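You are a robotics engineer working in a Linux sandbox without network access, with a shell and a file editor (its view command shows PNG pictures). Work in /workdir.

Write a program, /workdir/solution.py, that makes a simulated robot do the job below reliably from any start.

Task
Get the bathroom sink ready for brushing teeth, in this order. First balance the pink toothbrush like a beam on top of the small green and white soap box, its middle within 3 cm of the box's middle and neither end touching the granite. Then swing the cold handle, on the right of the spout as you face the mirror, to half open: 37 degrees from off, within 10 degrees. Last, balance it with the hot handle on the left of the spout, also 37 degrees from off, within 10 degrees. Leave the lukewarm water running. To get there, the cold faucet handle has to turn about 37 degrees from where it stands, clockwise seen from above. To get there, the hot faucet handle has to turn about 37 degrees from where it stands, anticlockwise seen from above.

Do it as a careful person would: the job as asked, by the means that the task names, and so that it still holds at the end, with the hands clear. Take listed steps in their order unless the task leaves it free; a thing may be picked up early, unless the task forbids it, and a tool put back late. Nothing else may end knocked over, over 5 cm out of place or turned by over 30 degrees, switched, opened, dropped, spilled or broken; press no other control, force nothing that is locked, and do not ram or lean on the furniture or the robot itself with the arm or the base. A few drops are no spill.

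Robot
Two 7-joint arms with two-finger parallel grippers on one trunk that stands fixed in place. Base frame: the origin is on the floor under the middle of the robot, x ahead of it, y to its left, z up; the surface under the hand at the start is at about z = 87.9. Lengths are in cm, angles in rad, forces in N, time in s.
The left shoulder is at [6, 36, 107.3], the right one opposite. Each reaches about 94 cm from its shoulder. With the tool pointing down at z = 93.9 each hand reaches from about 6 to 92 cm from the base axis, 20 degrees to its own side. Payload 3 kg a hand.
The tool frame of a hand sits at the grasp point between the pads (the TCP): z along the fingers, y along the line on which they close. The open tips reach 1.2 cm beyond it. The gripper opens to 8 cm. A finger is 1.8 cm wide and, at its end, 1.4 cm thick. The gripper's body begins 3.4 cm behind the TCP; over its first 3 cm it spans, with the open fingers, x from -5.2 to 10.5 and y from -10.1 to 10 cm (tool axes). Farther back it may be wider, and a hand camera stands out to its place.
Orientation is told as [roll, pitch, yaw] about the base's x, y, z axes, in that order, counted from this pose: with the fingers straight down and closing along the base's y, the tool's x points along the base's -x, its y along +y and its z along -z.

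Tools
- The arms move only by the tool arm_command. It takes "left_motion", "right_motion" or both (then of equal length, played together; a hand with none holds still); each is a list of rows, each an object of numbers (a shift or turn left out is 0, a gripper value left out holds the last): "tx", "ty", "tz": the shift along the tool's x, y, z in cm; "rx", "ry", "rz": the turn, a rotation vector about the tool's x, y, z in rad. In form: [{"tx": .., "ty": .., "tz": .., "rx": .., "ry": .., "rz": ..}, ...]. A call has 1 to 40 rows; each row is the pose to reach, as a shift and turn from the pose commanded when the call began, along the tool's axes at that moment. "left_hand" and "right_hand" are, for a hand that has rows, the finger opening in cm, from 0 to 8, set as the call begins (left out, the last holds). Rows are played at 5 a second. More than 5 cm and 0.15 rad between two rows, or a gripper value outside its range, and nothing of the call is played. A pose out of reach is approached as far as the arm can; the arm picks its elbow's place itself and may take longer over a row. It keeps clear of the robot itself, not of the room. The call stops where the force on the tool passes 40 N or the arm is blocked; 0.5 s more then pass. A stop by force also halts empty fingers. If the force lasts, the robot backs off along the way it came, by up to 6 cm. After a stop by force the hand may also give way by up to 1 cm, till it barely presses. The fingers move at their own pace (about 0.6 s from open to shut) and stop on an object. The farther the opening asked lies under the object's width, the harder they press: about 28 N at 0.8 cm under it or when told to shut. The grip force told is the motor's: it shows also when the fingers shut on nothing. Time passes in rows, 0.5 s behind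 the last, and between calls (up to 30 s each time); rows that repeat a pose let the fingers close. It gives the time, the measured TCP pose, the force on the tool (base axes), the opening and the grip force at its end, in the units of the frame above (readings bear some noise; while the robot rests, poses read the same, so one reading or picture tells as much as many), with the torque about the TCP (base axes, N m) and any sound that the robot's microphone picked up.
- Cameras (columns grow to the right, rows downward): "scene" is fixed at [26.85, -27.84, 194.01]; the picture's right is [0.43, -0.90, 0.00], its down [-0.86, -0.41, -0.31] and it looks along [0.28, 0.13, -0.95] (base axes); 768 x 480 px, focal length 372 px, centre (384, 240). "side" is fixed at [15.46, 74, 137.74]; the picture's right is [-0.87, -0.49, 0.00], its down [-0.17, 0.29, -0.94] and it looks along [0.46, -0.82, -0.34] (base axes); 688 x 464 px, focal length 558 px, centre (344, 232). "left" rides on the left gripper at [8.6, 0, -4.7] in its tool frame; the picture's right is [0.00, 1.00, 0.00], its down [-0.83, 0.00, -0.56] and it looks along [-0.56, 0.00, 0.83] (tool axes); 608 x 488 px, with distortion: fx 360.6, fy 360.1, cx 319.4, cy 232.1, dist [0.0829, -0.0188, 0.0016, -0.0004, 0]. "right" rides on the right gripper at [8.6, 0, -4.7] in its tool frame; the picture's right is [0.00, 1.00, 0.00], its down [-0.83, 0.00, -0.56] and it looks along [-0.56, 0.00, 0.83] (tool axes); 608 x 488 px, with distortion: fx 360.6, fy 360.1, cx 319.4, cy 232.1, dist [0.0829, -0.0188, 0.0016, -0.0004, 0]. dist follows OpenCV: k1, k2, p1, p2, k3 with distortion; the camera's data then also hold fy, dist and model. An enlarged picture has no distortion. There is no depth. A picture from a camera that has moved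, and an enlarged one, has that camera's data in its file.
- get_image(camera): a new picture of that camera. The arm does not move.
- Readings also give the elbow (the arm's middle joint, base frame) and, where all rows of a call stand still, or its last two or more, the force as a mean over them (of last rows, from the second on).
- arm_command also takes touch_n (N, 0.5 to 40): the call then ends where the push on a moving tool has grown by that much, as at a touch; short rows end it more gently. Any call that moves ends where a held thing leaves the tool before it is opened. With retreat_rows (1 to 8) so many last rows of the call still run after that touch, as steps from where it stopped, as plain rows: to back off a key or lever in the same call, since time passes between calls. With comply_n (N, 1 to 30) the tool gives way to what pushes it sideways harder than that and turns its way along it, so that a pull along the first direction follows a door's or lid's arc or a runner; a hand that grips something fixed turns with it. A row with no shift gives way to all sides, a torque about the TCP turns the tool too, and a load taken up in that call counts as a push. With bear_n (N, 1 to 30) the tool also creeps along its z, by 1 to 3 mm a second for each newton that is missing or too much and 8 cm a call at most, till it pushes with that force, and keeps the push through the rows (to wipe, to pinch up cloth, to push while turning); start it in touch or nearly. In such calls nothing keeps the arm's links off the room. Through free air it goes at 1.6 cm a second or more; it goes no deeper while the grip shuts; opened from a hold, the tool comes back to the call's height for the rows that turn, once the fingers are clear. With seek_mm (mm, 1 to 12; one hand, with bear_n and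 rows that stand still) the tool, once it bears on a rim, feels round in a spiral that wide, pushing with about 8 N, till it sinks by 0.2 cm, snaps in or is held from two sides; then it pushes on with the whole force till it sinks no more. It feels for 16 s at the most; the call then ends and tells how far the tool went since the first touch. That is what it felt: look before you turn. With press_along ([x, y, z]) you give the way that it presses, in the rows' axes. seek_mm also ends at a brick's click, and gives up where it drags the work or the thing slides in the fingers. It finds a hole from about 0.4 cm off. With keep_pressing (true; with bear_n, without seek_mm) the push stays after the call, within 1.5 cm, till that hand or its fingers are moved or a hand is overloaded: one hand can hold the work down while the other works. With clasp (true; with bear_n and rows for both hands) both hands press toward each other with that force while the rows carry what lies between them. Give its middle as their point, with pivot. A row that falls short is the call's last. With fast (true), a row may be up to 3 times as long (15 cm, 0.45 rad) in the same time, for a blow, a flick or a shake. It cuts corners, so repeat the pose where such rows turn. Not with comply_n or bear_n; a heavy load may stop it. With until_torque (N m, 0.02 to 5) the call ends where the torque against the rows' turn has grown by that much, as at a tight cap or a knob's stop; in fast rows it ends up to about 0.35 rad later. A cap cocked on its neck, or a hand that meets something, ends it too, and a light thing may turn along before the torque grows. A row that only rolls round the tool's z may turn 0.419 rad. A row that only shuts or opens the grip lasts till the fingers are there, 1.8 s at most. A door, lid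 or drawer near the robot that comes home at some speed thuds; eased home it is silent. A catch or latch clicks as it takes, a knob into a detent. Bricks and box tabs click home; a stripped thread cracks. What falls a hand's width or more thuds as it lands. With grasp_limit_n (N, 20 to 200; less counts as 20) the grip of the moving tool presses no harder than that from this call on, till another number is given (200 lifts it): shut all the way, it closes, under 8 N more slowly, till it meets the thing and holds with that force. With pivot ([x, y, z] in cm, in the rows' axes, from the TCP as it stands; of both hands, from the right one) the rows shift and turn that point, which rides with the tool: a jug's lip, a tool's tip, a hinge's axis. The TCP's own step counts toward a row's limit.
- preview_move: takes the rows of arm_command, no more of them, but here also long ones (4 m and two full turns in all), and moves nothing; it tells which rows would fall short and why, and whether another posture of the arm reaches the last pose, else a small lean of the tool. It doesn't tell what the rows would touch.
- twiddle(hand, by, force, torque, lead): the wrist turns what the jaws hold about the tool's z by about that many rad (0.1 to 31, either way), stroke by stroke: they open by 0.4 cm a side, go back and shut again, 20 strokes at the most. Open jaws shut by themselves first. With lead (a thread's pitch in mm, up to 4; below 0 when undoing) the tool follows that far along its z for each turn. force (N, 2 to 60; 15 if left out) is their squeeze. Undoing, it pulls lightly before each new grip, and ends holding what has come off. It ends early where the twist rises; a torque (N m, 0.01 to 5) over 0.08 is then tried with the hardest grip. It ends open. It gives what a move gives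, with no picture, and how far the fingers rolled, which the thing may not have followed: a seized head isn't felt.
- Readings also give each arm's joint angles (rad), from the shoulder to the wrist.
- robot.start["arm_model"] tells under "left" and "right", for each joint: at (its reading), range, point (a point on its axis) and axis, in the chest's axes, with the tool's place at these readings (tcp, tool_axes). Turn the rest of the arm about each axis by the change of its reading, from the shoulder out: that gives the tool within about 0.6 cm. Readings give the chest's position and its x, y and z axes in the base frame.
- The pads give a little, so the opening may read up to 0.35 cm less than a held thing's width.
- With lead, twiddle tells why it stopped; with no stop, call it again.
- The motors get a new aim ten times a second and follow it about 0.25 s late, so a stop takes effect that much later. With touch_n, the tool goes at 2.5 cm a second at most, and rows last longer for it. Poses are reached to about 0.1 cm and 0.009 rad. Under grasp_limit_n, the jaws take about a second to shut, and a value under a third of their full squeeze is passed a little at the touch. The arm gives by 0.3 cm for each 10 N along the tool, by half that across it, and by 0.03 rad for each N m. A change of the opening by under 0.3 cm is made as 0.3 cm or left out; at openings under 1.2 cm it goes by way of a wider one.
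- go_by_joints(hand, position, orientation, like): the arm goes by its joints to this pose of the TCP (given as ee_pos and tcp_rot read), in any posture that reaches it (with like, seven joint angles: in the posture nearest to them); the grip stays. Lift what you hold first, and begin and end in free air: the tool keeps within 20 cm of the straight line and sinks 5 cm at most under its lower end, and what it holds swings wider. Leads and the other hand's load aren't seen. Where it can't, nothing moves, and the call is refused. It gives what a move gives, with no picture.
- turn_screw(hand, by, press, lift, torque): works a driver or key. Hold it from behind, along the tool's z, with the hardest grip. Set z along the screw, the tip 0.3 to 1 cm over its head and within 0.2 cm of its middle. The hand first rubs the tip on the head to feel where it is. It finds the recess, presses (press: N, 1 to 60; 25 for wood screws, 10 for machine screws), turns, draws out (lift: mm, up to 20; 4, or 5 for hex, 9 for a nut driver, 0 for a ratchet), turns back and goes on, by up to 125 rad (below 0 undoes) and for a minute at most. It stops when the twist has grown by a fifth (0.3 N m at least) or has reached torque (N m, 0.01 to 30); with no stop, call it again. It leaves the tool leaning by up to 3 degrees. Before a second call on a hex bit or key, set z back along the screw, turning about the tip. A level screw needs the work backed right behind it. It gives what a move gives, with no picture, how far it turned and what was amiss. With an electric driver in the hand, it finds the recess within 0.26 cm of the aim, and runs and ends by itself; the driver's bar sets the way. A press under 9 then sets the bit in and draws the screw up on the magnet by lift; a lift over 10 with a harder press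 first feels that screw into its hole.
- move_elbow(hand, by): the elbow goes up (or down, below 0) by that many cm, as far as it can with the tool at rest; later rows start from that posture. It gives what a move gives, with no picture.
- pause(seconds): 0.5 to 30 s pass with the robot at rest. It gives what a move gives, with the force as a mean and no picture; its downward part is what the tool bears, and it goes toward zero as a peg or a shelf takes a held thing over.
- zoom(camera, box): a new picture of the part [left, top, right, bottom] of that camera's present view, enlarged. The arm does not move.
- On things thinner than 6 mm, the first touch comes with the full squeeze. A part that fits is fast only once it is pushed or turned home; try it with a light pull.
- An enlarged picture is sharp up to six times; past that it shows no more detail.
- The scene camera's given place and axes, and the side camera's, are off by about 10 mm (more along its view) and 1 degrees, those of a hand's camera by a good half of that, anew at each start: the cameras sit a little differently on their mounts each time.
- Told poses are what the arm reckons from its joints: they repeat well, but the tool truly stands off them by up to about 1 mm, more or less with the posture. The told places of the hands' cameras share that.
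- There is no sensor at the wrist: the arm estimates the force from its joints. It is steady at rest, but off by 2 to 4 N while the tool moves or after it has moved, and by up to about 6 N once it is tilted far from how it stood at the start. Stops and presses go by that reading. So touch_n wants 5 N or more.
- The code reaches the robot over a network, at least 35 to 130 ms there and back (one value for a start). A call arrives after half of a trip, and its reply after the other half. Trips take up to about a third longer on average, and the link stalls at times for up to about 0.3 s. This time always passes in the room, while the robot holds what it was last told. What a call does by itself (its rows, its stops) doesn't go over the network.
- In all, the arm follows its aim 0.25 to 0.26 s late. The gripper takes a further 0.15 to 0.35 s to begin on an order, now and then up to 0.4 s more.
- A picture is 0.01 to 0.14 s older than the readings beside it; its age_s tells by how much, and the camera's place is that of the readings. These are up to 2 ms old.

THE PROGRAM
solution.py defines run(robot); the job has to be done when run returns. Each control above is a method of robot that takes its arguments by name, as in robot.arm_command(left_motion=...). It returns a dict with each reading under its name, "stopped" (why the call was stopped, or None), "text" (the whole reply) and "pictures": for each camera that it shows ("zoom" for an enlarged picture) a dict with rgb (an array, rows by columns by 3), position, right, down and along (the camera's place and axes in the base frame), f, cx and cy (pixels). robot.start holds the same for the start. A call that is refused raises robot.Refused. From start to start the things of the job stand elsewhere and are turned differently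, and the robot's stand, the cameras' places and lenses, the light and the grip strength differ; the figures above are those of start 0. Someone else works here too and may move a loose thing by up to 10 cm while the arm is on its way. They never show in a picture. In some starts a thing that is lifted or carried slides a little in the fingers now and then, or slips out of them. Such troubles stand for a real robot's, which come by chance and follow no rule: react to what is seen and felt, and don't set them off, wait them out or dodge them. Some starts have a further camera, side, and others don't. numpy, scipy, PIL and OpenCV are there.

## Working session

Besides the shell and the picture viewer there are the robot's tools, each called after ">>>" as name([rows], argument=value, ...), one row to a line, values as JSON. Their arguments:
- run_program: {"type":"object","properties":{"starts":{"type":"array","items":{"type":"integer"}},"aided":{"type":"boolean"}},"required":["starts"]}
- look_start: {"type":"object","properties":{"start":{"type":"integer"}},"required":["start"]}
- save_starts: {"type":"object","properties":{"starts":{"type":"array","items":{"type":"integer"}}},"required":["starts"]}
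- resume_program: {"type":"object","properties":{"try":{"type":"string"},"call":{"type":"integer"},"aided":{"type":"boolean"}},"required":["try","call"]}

Start 0 reads:
time: 0.0
left_ee_pos: [53.89, 26.52, 120.67]
left_tcp_rot: [0.0, 0.0, -0.002]
left_ft_force: [0.0, 0.0, 0.0]
left_moment: [0.0, 0.0, 0.0]
left_finger_gap: 8.0
left_finger_force: 0.0
left_joint angles: [0.101, -0.234, 0.084, 1.979, 0.019, 1.395, 0.178]
left_elbow: [6.61, 35.19, 139.9]
right_ee_pos: [50.05, -21.28, 116.39]
right_tcp_rot: [0.0, 0.0, 0.0]
right_ft_force: [0.0, 0.0, 0.0]
right_moment: [0.0, 0.0, 0.0]
right_finger_gap: 8.0
right_finger_force: 0.0
right_joint angles: [0.154, -0.305, 0.15, 2.157, 0.047, 1.286, 0.284]
right_elbow: [4.09, -35.0, 139.88]
chest position: [0.0, 0.0, 107.3]
chest axes: [[1.0, -0.0004, 0.0], [0.0004, 1.0, 0.0], [0.0, 0.0, 1.0]]
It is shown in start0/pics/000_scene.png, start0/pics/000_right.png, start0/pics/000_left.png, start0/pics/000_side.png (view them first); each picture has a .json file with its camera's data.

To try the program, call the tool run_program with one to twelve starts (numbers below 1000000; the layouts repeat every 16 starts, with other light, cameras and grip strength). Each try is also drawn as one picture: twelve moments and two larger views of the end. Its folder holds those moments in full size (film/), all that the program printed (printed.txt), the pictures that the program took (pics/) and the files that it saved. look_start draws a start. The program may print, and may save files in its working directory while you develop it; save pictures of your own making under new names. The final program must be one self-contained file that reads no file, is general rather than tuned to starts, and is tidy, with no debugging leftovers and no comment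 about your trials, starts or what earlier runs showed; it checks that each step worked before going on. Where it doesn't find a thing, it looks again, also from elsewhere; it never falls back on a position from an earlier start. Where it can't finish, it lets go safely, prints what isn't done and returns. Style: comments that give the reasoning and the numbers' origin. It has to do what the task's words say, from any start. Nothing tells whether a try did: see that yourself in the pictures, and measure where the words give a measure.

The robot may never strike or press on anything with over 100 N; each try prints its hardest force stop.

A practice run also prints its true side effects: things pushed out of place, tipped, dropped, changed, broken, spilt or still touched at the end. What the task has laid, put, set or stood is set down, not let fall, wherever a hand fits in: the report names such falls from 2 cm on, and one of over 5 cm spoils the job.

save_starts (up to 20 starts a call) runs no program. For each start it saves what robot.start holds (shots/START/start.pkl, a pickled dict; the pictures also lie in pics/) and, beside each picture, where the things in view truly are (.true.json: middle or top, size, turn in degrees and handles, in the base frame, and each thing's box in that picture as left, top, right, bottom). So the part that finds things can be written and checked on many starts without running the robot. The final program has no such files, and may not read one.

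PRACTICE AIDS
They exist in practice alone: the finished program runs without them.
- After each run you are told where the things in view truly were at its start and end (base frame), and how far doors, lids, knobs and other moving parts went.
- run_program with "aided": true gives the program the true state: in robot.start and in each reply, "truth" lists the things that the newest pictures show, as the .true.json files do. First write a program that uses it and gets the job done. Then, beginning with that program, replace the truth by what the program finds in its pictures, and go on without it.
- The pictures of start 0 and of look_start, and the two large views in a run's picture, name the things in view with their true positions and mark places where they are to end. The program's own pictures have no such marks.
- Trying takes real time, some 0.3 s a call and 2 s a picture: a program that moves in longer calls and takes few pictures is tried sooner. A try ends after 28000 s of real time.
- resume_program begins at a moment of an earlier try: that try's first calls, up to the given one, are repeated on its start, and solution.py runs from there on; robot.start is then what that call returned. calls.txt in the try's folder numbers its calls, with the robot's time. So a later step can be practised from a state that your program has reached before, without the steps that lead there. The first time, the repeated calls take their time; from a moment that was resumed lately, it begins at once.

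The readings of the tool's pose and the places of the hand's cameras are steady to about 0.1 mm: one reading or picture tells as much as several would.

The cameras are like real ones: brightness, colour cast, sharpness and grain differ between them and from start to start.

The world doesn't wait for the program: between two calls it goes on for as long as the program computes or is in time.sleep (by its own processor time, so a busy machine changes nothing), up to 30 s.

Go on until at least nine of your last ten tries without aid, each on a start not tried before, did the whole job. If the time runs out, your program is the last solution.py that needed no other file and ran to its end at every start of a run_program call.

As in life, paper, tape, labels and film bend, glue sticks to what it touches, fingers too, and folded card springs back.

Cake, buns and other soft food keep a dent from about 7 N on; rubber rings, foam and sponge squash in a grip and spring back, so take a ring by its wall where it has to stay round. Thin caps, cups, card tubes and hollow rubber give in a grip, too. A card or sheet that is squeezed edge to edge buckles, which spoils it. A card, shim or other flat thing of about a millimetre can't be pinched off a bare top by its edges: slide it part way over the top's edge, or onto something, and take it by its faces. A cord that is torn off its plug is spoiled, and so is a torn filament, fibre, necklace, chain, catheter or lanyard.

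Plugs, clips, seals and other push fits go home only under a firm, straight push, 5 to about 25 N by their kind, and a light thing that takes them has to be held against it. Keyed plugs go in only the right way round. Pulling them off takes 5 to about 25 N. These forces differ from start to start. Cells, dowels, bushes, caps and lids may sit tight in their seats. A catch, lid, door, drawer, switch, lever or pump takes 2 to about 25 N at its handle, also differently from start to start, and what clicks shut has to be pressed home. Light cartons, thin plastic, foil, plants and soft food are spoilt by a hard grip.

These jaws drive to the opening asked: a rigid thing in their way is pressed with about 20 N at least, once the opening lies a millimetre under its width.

```bash
cd /workdir; ls -laR . | head -50; cat start0/pics/*.json; nproc; python3 -V; pip list 2>/dev/null
```

```text
.:
total 16
drwxr-xr-x  4 agent agent 4096 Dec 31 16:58 .
drwxr-xr-x 22 root  root  4096 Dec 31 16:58 ..
drwxr-xr-x  2 agent agent 4096 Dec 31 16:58 pics
drwxr-xr-x  3 agent agent 4096 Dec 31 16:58 start0

./pics:
total 8
drwxr-xr-x 2 agent agent 4096 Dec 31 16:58 .
drwxr-xr-x 4 agent agent 4096 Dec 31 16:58 ..

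./start0:
total 12
drwxr-xr-x 3 agent agent 4096 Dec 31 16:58 .
drwxr-xr-x 4 agent agent 4096 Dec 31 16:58 ..
drwxr-xr-x 2 agent agent 4096 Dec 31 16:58 pics

./start0/pics:
total 2076
drwxr-xr-x 2 agent agent   4096 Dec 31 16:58 .
drwxr-xr-x 3 agent agent   4096 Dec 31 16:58 ..
-rw-r--r-- 1 agent agent    269 Jan  1  1970 000_left.json
-rw-r--r-- 1 agent agent 478285 Jan  1  1970 000_left.png
-rw-r--r-- 1 agent agent    271 Jan  1  1970 000_right.json
-rw-r--r-- 1 agent agent 475126 Jan  1  1970 000_right.png
-rw-r--r-- 1 agent agent    195 Jan  1  1970 000_scene.json
-rw-r--r-- 1 agent agent 601894 Jan  1  1970 000_scene.png
-rw-r--r-- 1 agent agent    195 Jan  1  1970 000_side.json
-rw-r--r-- 1 agent agent 543046 Jan  1  1970 000_side.png
{"position": [45.35, 26.48, 125.36], "right": [0.0006, 1.0, -0.0008], "down": [0.8271, 0.0, 0.5622], "along": [0.5622, -0.001, -0.8271], "f": 360.6, "cx": 319.4, "cy": 232.1, "fy": 360.1, "dist": [0.0829, -0.0188, 0.0016, -0.0004, 0], "model": "radial", "age_s": 0.074}{"position": [41.41, -21.26, 121.12], "right": [0.0006, 1.0, -0.0008], "down": [0.8265, -0.0, 0.5628], "along": [0.5628, -0.001, -0.8265], "f": 360.6, "cx": 319.4, "cy": 232.1, "fy": 360.1, "dist": [0.0829, -0.0188, 0.0016, -0.0004, 0], "model": "radial", "age_s": 0.075}{"position": [26.85, -27.84, 194.01], "right": [0.4289, -0.9034, 0.0], "down": [-0.8581, -0.4074, -0.3125], "along": [0.2823, 0.134, -0.9499], "f": 371.8, "cx": 384.0, "cy": 240.0, "age_s": 0.09}{"position": [15.46, 74.0, 137.74], "right": [-0.8717, -0.4901, 0.0], "down": [-0.1657, 0.2946, -0.9411], "along": [0.4613, -0.8203, -0.338], "f": 558.2, "cx": 344.0, "cy": 232.0, "age_s": 0.079}2
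Python 3.13.15
```

View /workdir/start0/pics/000_scene.png

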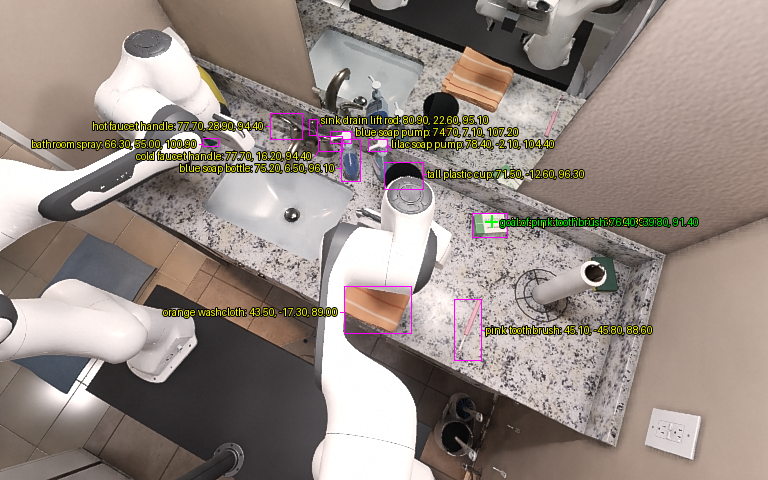

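View /workdir/start0/pics/000_right.png

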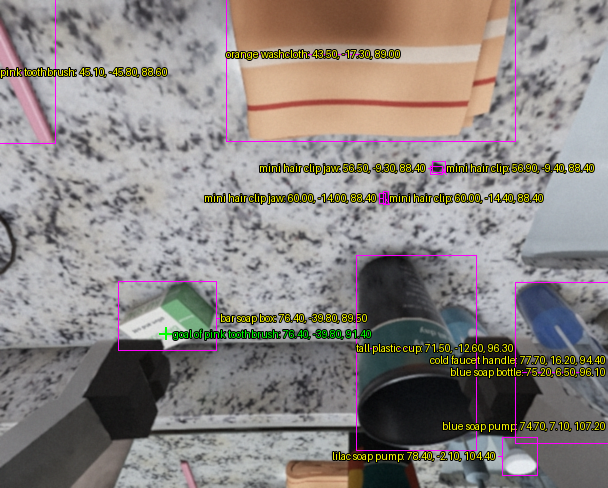

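View /workdir/start0/pics/000_left.png

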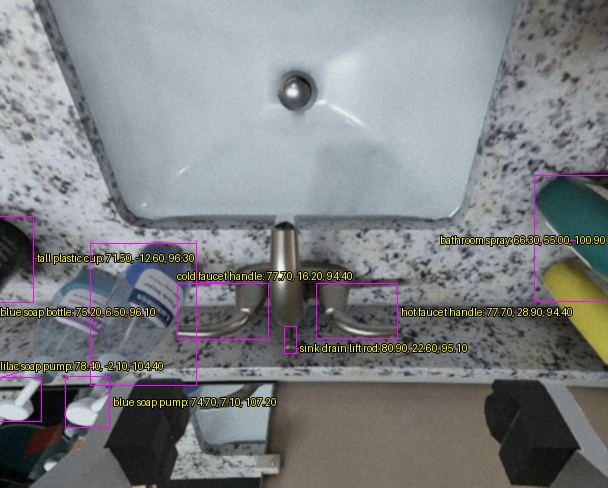

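View /workdir/start0/pics/000_side.png

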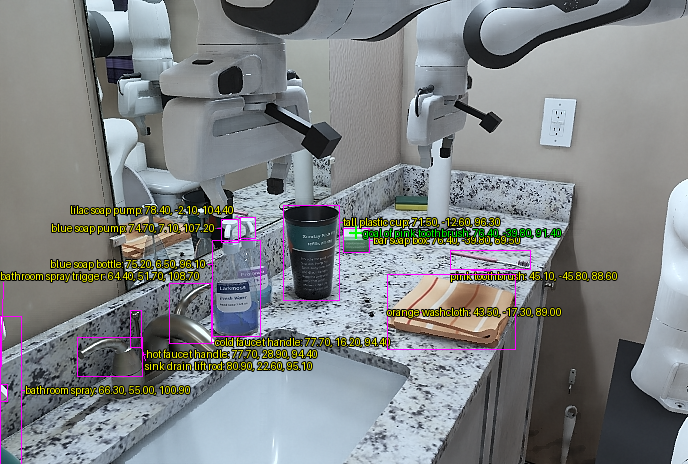

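>>> save_starts(starts=[0,1,2,3,4,5,6,7,8,9,10,11,12,13,14,15])

```text
shots/0: start.pkl, pics/000_scene.true.json, pics/000_right.true.json, pics/000_left.true.json, pics/000_side.true.json
shots/1: start.pkl, pics/000_scene.true.json, pics/000_right.true.json, pics/000_left.true.json, pics/000_side.true.json
shots/2: start.pkl, pics/000_scene.true.json, pics/000_right.true.json, pics/000_left.true.json, pics/000_side.true.json
shots/3: start.pkl, pics/000_scene.true.json, pics/000_right.true.json, pics/000_left.true.json, pics/000_side.true.json
shots/4: start.pkl, pics/000_scene.true.json, pics/000_right.true.json, pics/000_left.true.json, pics/000_side.true.json
shots/5: start.pkl, pics/000_scene.true.json, pics/000_right.true.json, pics/000_left.true.json, pics/000_side.true.json
shots/6: start.pkl, pics/000_scene.true.json, pics/000_right.true.json, pics/000_left.true.json, pics/000_side.true.json
shots/7: start.pkl, pics/000_scene.true.json, pics/000_right.true.json, pics/000_left.true.json, pics/000_side.true.json
shots/8: start.pkl, pics/000_scene.true.json, pics/000_right.true.json, pics/000_left.true.json, pics/000_side.true.json
shots/9: start.pkl, pics/000_scene.true.json, pics/000_right.true.json, pics/000_left.true.json, pics/000_side.true.json
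shots/10: start.pkl, pics/000_scene.true.json, pics/000_right.true.json, pics/000_left.true.json, pics/000_side.true.json
shots/11: start.pkl, pics/000_scene.true.json, pics/000_right.true.json, pics/000_left.true.json, pics/000_side.true.json
shots/12: start.pkl, pics/000_scene.true.json, pics/000_right.true.json, pics/000_left.true.json, pics/000_side.true.json
shots/13: start.pkl, pics/000_scene.true.json, pics/000_right.true.json, pics/000_left.true.json, pics/000_side.true.json
shots/14: start.pkl, pics/000_scene.true.json, pics/000_right.true.json, pics/000_left.true.json, pics/000_side.true.json
shots/15: start.pkl, pics/000_scene.true.json, pics/000_right.true.json, pics/000_left.true.json, pics/000_side.true.json
```

```bash
cd /workdir; ls shots/0 shots/0/pics; cat shots/0/pics/000_scene.true.json; echo; cat shots/0/pics/000_left.true.json; python3 -c "
import pickle
s=pickle.load(open('shots/0/start.pkl','rb'))
for k,v in s.items():
    if k=='pictures':
        for c,p in v.items(): print(c,{a:(b if a!='rgb' else b.shape) for a,b in p.items()})
    else: print(k,v)
"
```

```text
shots/0:
pics
start.pkl

shots/0/pics:
000_left.json
000_left.png
000_left.true.json
000_right.json
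000_right.png
000_right.true.json
000_scene.json
000_scene.png
000_scene.true.json
000_side.json
000_side.png
000_side.true.json
{"time_s": 0.0, "things": [{"name": "pink toothbrush", "centre": [45.1, -45.8, 88.6], "size": [18.2, 1.3, 1.5], "yaw": 180.0, "tilt": 0, "foot_top_z": [87.9, 89.4], "box": [454, 299, 481, 360]}, {"name": "bar soap box", "centre": [76.4, -39.8, 89.5], "size": [9.0, 6.0, 3.2], "yaw": -61.0, "tilt": 0, "foot_top_z": [87.9, 91.1], "box": [472, 213, 507, 237]}, {"name": "cold faucet handle", "centre": [77.7, 16.2, 94.4], "handles": [[77.5, 12.6, 97.4]], "moves": "turns", "axis": [0.0, 0.0, -1.0], "pivot": [77.8, 17.4, 91.9], "now": 0.0, "shut_open": [0.0, 75.0], "box": [318, 136, 342, 151]}, {"name": "hot faucet handle", "centre": [77.7, 28.9, 94.4], "handles": [[77.5, 32.6, 97.4]], "moves": "turns", "axis": [0.0, 0.0, 1.0], "pivot": [77.8, 27.8, 91.9], "now": 0.0, "shut_open": [0.0, 75.0], "box": [270, 113, 302, 139]}, {"name": "orange washcloth", "centre": [43.5, -17.3, 89.0], "corners": [[34.9, -26.7, 88.2], [52.9, -26.8, 89.7], [52.5, -7.1, 88.2], [34.2, -8.4, 90.0]], "top_z": 91.3, "own_corners": [[52.5, -7.1, 88.2], [50.9, -6.8, 88.7], [50.9, -6.5, 89.3], [52.6, -8.7, 89.7]], "lies_open": 0.27, "box": [344, 286, 411, 333]}, {"name": "bathroom spray trigger", "centre": [64.4, 51.7, 108.7], "handles": [[64.2, 51.4, 107.8]], "moves": "turns", "axis": [0.87, -0.5, 0.0], "pivot": [64.8, 52.5, 111.8], "now": -0.0, "shut_open": [0.0, 22.0]}, {"name": "mini hair clip", "centre": [60.0, -14.4, 88.4], "size": [1.1, 0.5, 0.9], "yaw": -170.0, "tilt": 0, "foot_top_z": [87.9, 88.8]}, {"name": "mini hair clip jaw", "centre": [60.0, -14.0, 88.4], "handles": [[59.9, -13.9, 88.0]], "moves": "turns", "axis": [-0.98, -0.17, 0.0], "pivot": [60.0, -14.2, 88.2], "now":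 -0.0, "shut_open": [0.0, 55.0]}, {"name": "tall plastic cup", "centre": [71.5, -12.6, 96.3], "size": [10.6, 10.3, 16.8], "yaw": -125.0, "tilt": 0, "foot_top_z": [87.9, 104.7], "box": [384, 162, 423, 189]}, {"name": "mini hair clip jaw", "centre": [56.5, -9.3, 88.4], "handles": [[56.4, -9.2, 88.0]], "moves": "turns", "axis": [-0.34, -0.94, 0.0], "pivot": [56.7, -9.3, 88.2], "now": -0.0, "shut_open": [0.0, 55.0]}, {"name": "mini hair clip", "centre": [56.9, -9.4, 88.4], "size": [1.1, 0.5, 0.9], "yaw": -110.0, "tilt": 0, "foot_top_z": [87.9, 88.8]}, {"name": "blue soap pump", "centre": [74.7, 7.1, 107.2], "handles": [[75.2, 6.5, 108.0]], "moves": "slides", "axis": [0.0, 0.0, -1.0], "now": -0.0, "shut_open": [0.0, 1.3], "box": [330, 131, 351, 143]}, {"name": "lilac soap pump", "centre": [78.4, -2.1, 104.4], "handles": [[79.0, -2.6, 105.2]], "moves": "slides", "axis": [0.0, 0.0, -1.0], "now": -0.0, "shut_open": [0.0, 1.3], "box": [368, 139, 387, 151]}, {"name": "sink drain lift rod", "centre": [80.9, 22.6, 95.1], "handles": [[80.9, 22.6, 96.9]], "moves": "slides", "axis": [0.0, 0.0, 1.0], "now": -0.0, "shut_open": [0.0, 2.4], "box": [309, 119, 317, 135]}, {"name": "bathroom spray", "centre": [66.3, 55.0, 100.9], "size": [6.3, 11.8, 26.1], "yaw": -30.0, "tilt": 0, "foot_top_z": [87.9, 114.0], "box": [203, 138, 218, 146]}, {"name": "blue soap bottle", "centre": [75.2, 6.5, 96.1], "size": [8.0, 5.1, 16.4], "yaw": -145.0, "tilt": 0, "foot_top_z": [87.9, 104.3], "box": [341, 139, 360, 181]}]}
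{"time_s": 0.0, "things": [{"name": "pink toothbrush", "centre": [45.1, -45.8, 88.6], "size": [18.2, 1.3, 1.5], "yaw": 180.0, "tilt": 0, "foot_top_z": [87.9, 89.4]}, {"name": "bar soap box", "centre": [76.4, -39.8, 89.5], "size": [9.0, 6.0, 3.2], "yaw": -61.0, "tilt": 0, "foot_top_z": [87.9, 91.1]}, {"name": "cold faucet handle", "centre": [77.7, 16.2, 94.4], "handles": [[77.5, 12.6, 97.4]], "moves": "turns", "axis": [0.0, 0.0, -1.0], "pivot": [77.8, 17.4, 91.9], "now": 0.0, "shut_open": [0.0, 75.0], "box": [177, 283, 268, 339]}, {"name": "hot faucet handle", "centre": [77.7, 28.9, 94.4], "handles": [[77.5, 32.6, 97.4]], "moves": "turns", "axis": [0.0, 0.0, 1.0], "pivot": [77.8, 27.8, 91.9], "now": 0.0, "shut_open": [0.0, 75.0], "box": [316, 283, 397, 338]}, {"name": "orange washcloth", "centre": [43.5, -17.3, 89.0], "corners": [[34.9, -26.7, 88.2], [52.9, -26.8, 89.7], [52.5, -7.1, 88.2], [34.2, -8.4, 90.0]], "top_z": 91.3, "own_corners": [[52.5, -7.1, 88.2], [50.9, -6.8, 88.7], [50.9, -6.5, 89.3], [52.6, -8.7, 89.7]], "lies_open": 0.27}, {"name": "bathroom spray trigger", "centre": [64.4, 51.7, 108.7], "handles": [[64.2, 51.4, 107.8]], "moves": "turns", "axis": [0.87, -0.5, 0.0], "pivot": [64.8, 52.5, 111.8], "now": -0.0, "shut_open": [0.0, 22.0]}, {"name": "mini hair clip", "centre": [60.0, -14.4, 88.4], "size": [1.1, 0.5, 0.9], "yaw": -170.0, "tilt": 0, "foot_top_z": [87.9, 88.8]}, {"name": "mini hair clip jaw", "centre": [60.0, -14.0, 88.4], "handles": [[59.9, -13.9, 88.0]], "moves": "turns", "axis": [-0.98, -0.17, 0.0], "pivot": [60.0, -14.2, 88.2], "now": -0.0, "shut_open": [0.0, 55.0]}, {"name": "tall plastic cup", "centre": [71.5, -12.6, 96.3], "size": [10.6, 10.3, 16.8], "yaw": -125.0, "tilt": 0, "foot_top_z": [87.9, 104.7], "box": [-8, 216, 33, 302]}, {"name":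 "mini hair clip jaw", "centre": [56.5, -9.3, 88.4], "handles": [[56.4, -9.2, 88.0]], "moves": "turns", "axis": [-0.34, -0.94, 0.0], "pivot": [56.7, -9.3, 88.2], "now": -0.0, "shut_open": [0.0, 55.0]}, {"name": "mini hair clip", "centre": [56.9, -9.4, 88.4], "size": [1.1, 0.5, 0.9], "yaw": -110.0, "tilt": 0, "foot_top_z": [87.9, 88.8]}, {"name": "blue soap pump", "centre": [74.7, 7.1, 107.2], "handles": [[75.2, 6.5, 108.0]], "moves": "slides", "axis": [0.0, 0.0, -1.0], "now": -0.0, "shut_open": [0.0, 1.3], "box": [65, 376, 109, 427]}, {"name": "lilac soap pump", "centre": [78.4, -2.1, 104.4], "handles": [[79.0, -2.6, 105.2]], "moves": "slides", "axis": [0.0, 0.0, -1.0], "now": -0.0, "shut_open": [0.0, 1.3], "box": [-4, 377, 41, 421]}, {"name": "sink drain lift rod", "centre": [80.9, 22.6, 95.1], "handles": [[80.9, 22.6, 96.9]], "moves": "slides", "axis": [0.0, 0.0, 1.0], "now": -0.0, "shut_open": [0.0, 2.4], "box": [284, 326, 296, 353]}, {"name": "bathroom spray", "centre": [66.3, 55.0, 100.9], "size": [6.3, 11.8, 26.1], "yaw": -30.0, "tilt": 0, "foot_top_z": [87.9, 114.0], "box": [534, 175, 646, 301]}, {"name": "blue soap bottle", "centre": [75.2, 6.5, 96.1], "size": [8.0, 5.1, 16.4], "yaw": -145.0, "tilt": 0, "foot_top_z": [87.9, 104.3], "box": [90, 243, 196, 385]}]}stopped None
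text time: 0.0
left_ee_pos: [53.89, 26.52, 120.67]
left_tcp_rot: [0.0, 0.0, -0.002]
left_ft_force: [0.0, 0.0, 0.0]
left_moment: [0.0, 0.0, 0.0]
left_finger_gap: 8.0
left_finger_force: 0.0
left_joint angles: [0.101, -0.234, 0.084, 1.979, 0.019, 1.395, 0.178]
left_elbow: [6.61, 35.19, 139.9]
right_ee_pos: [50.05, -21.28, 116.39]
right_tcp_rot: [0.0, 0.0, 0.0]
right_ft_force: [0.0, 0.0, 0.0]
right_moment: [0.0, 0.0, 0.0]
right_finger_gap: 8.0
right_finger_force: 0.0
right_joint angles: [0.154, -0.305, 0.15, 2.157, 0.047, 1.286, 0.284]
right_elbow: [4.09, -35.0, 139.88]
chest position: [0.0, 0.0, 107.3]
chest axes: [[1.0, -0.0004, 0.0], [0.0004, 1.0, 0.0], [0.0, 0.0, 1.0]]
time 0.0
left_ee_pos [53.89, 26.52, 120.67]
left_tcp_rot [0.0, 0.0, -0.002]
left_ft_force [0.0, 0.0, 0.0]
left_moment [0.0, 0.0, 0.0]
left_finger_gap 8.0
left_finger_force 0.0
left_joint angles [0.101, -0.234, 0.084, 1.979, 0.019, 1.395, 0.178]
left_elbow [6.61, 35.19, 139.9]
right_ee_pos [50.05, -21.28, 116.39]
right_tcp_rot [0.0, 0.0, 0.0]
right_ft_force [0.0, 0.0, 0.0]
right_moment [0.0, 0.0, 0.0]
right_finger_gap 8.0
right_finger_force 0.0
right_joint angles [0.154, -0.305, 0.15, 2.157, 0.047, 1.286, 0.284]
right_elbow [4.09, -35.0, 139.88]
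chest position [0.0, 0.0, 107.3]
chest axes [[1.0, -0.0004, 0.0], [0.0004, 1.0, 0.0], [0.0, 0.0, 1.0]]
scene {'position': array([ 26.85, -27.84, 194.01]), 'right': array([ 0.4289, -0.9034,  0.    ]), 'down': array([-0.8581, -0.4074, -0.3125]), 'along': array([ 0.2823,  0.134 , -0.9499]), 'f': 371.8, 'cx': 384.0, 'cy': 240.0, 'age_s': 0.09, 'rgb': (480, 768, 3)}
right {'position': array([ 41.41, -21.26, 121.12]), 'right': array([ 6.e-04,  1.e+00, -8.e-04]), 'down': array([ 0.8265, -0.    ,  0.5628]), 'along': array([ 0.5628, -0.001 , -0.8265]), 'f': 360.6, 'cx': 319.4, 'cy': 232.1, 'fy': 360.1, 'dist': array([ 0.0829, -0.0188,  0.0016, -0.0004,  0.    ]), 'model': 'radial', 'age_s': 0.075, 'rgb': (488, 608, 3)}
left {'position': array([ 45.35,  26.48, 125.36]), 'right': array([ 6.e-04,  1.e+00, -8.e-04]), 'down': array([0.8271, 0.    , 0.5622]), 'along': array([ 0.5622, -0.001 , -0.8271]), 'f': 360.6, 'cx': 319.4, 'cy': 232.1, 'fy': 360.1, 'dist': array([ 0.0829, -0.0188,  0.0016, -0.0004,  0.    ]), 'model': 'radial', 'age_s': 0.074, 'rgb': (488, 608, 3)}
side {'position': array([ 15.46,  74.  , 137.74]), 'right': array([-0.8717, -0.4901,  0.    ]), 'down': array([-0.1657,  0.2946, -0.9411]), 'along': array([ 0.4613, -0.8203, -0.338 ]), 'f': 558.2, 'cx': 344.0, 'cy': 232.0, 'age_s': 0.079, 'rgb': (464, 688, 3)}
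arm_model {'left': {'at': [0.10123, -0.2337, 0.08308, 1.97903, 0.01972, 1.39539, 0.17802], 'range': [[-2.86234, 2.86234], [-1.72788, 1.72788], [-2.86234, 2.86234], [0.10472, 3.03687], [-2.86234, 2.86234], [-0.57596, 3.12414], [-3.64774, 2.07694]], 'point': [[6.0, 36.0, 0.0], [6.0, 36.0, 0.0], [-1.28, 36.74, 30.74], [6.61, 35.25, 32.64], [45.21, 28.12, 34.07], [45.21, 28.12, 34.07], [53.87, 26.55, 23.37]], 'axis': [[0.0, 0.0, -1.0], [0.1011, 0.9949, 0.0], [0.2303, -0.0234, -0.9728], [0.181, 0.9833, 0.0192], [-0.969, 0.175, 0.1745], [0.1777, 0.9841, -0.0003], [-0.0001, 0.0003, 1.0]], 'slides': [False, False, False, False, False, False, False], 'tcp': [53.87, 26.55, 13.37], 'tool_axes': [[-1.0, 0.0006, -0.0001], [0.0006, 1.0, -0.0003], [0.0001, -0.0003, -1.0]]}, 'right': {'at': [0.15324, -0.30561, 0.1508, 2.1567, 0.04643, 1.28701, 0.28449], 'range': [[-2.86234, 2.86234], [-1.72788, 1.72788], [-2.86234, 2.86234], [0.10472, 3.03687], [-2.86234, 2.86234], [-0.57596, 3.12414], [-3.64774, 2.07694]], 'point': [[6.0, -36.0, 0.0], [6.0, -36.0, 0.0], [-3.4, -37.45, 30.14], [4.1, -35.04, 32.59], [41.6, -23.69, 29.77], [41.6, -23.69, 29.77], [50.05, -21.23, 19.08]], 'axis': [[0.0, 0.0, 1.0], [-0.1526, 0.9883, 0.0], [-0.2974, -0.0459, 0.9537], [-0.2924, 0.9552, -0.0452], [0.9217, 0.2689, -0.2794], [-0.2803, 0.9599, -0.0007], [0.0008, -0.0005, -1.0]], 'slides': [False, False, False, False, False, False, False], 'tcp': [50.06, -21.24, 9.08], 'tool_axes': [[-1.0, 0.0004, -0.0008], [0.0004, 1.0, -0.0005], [0.0008, -0.0005, -1.0]]}}
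```

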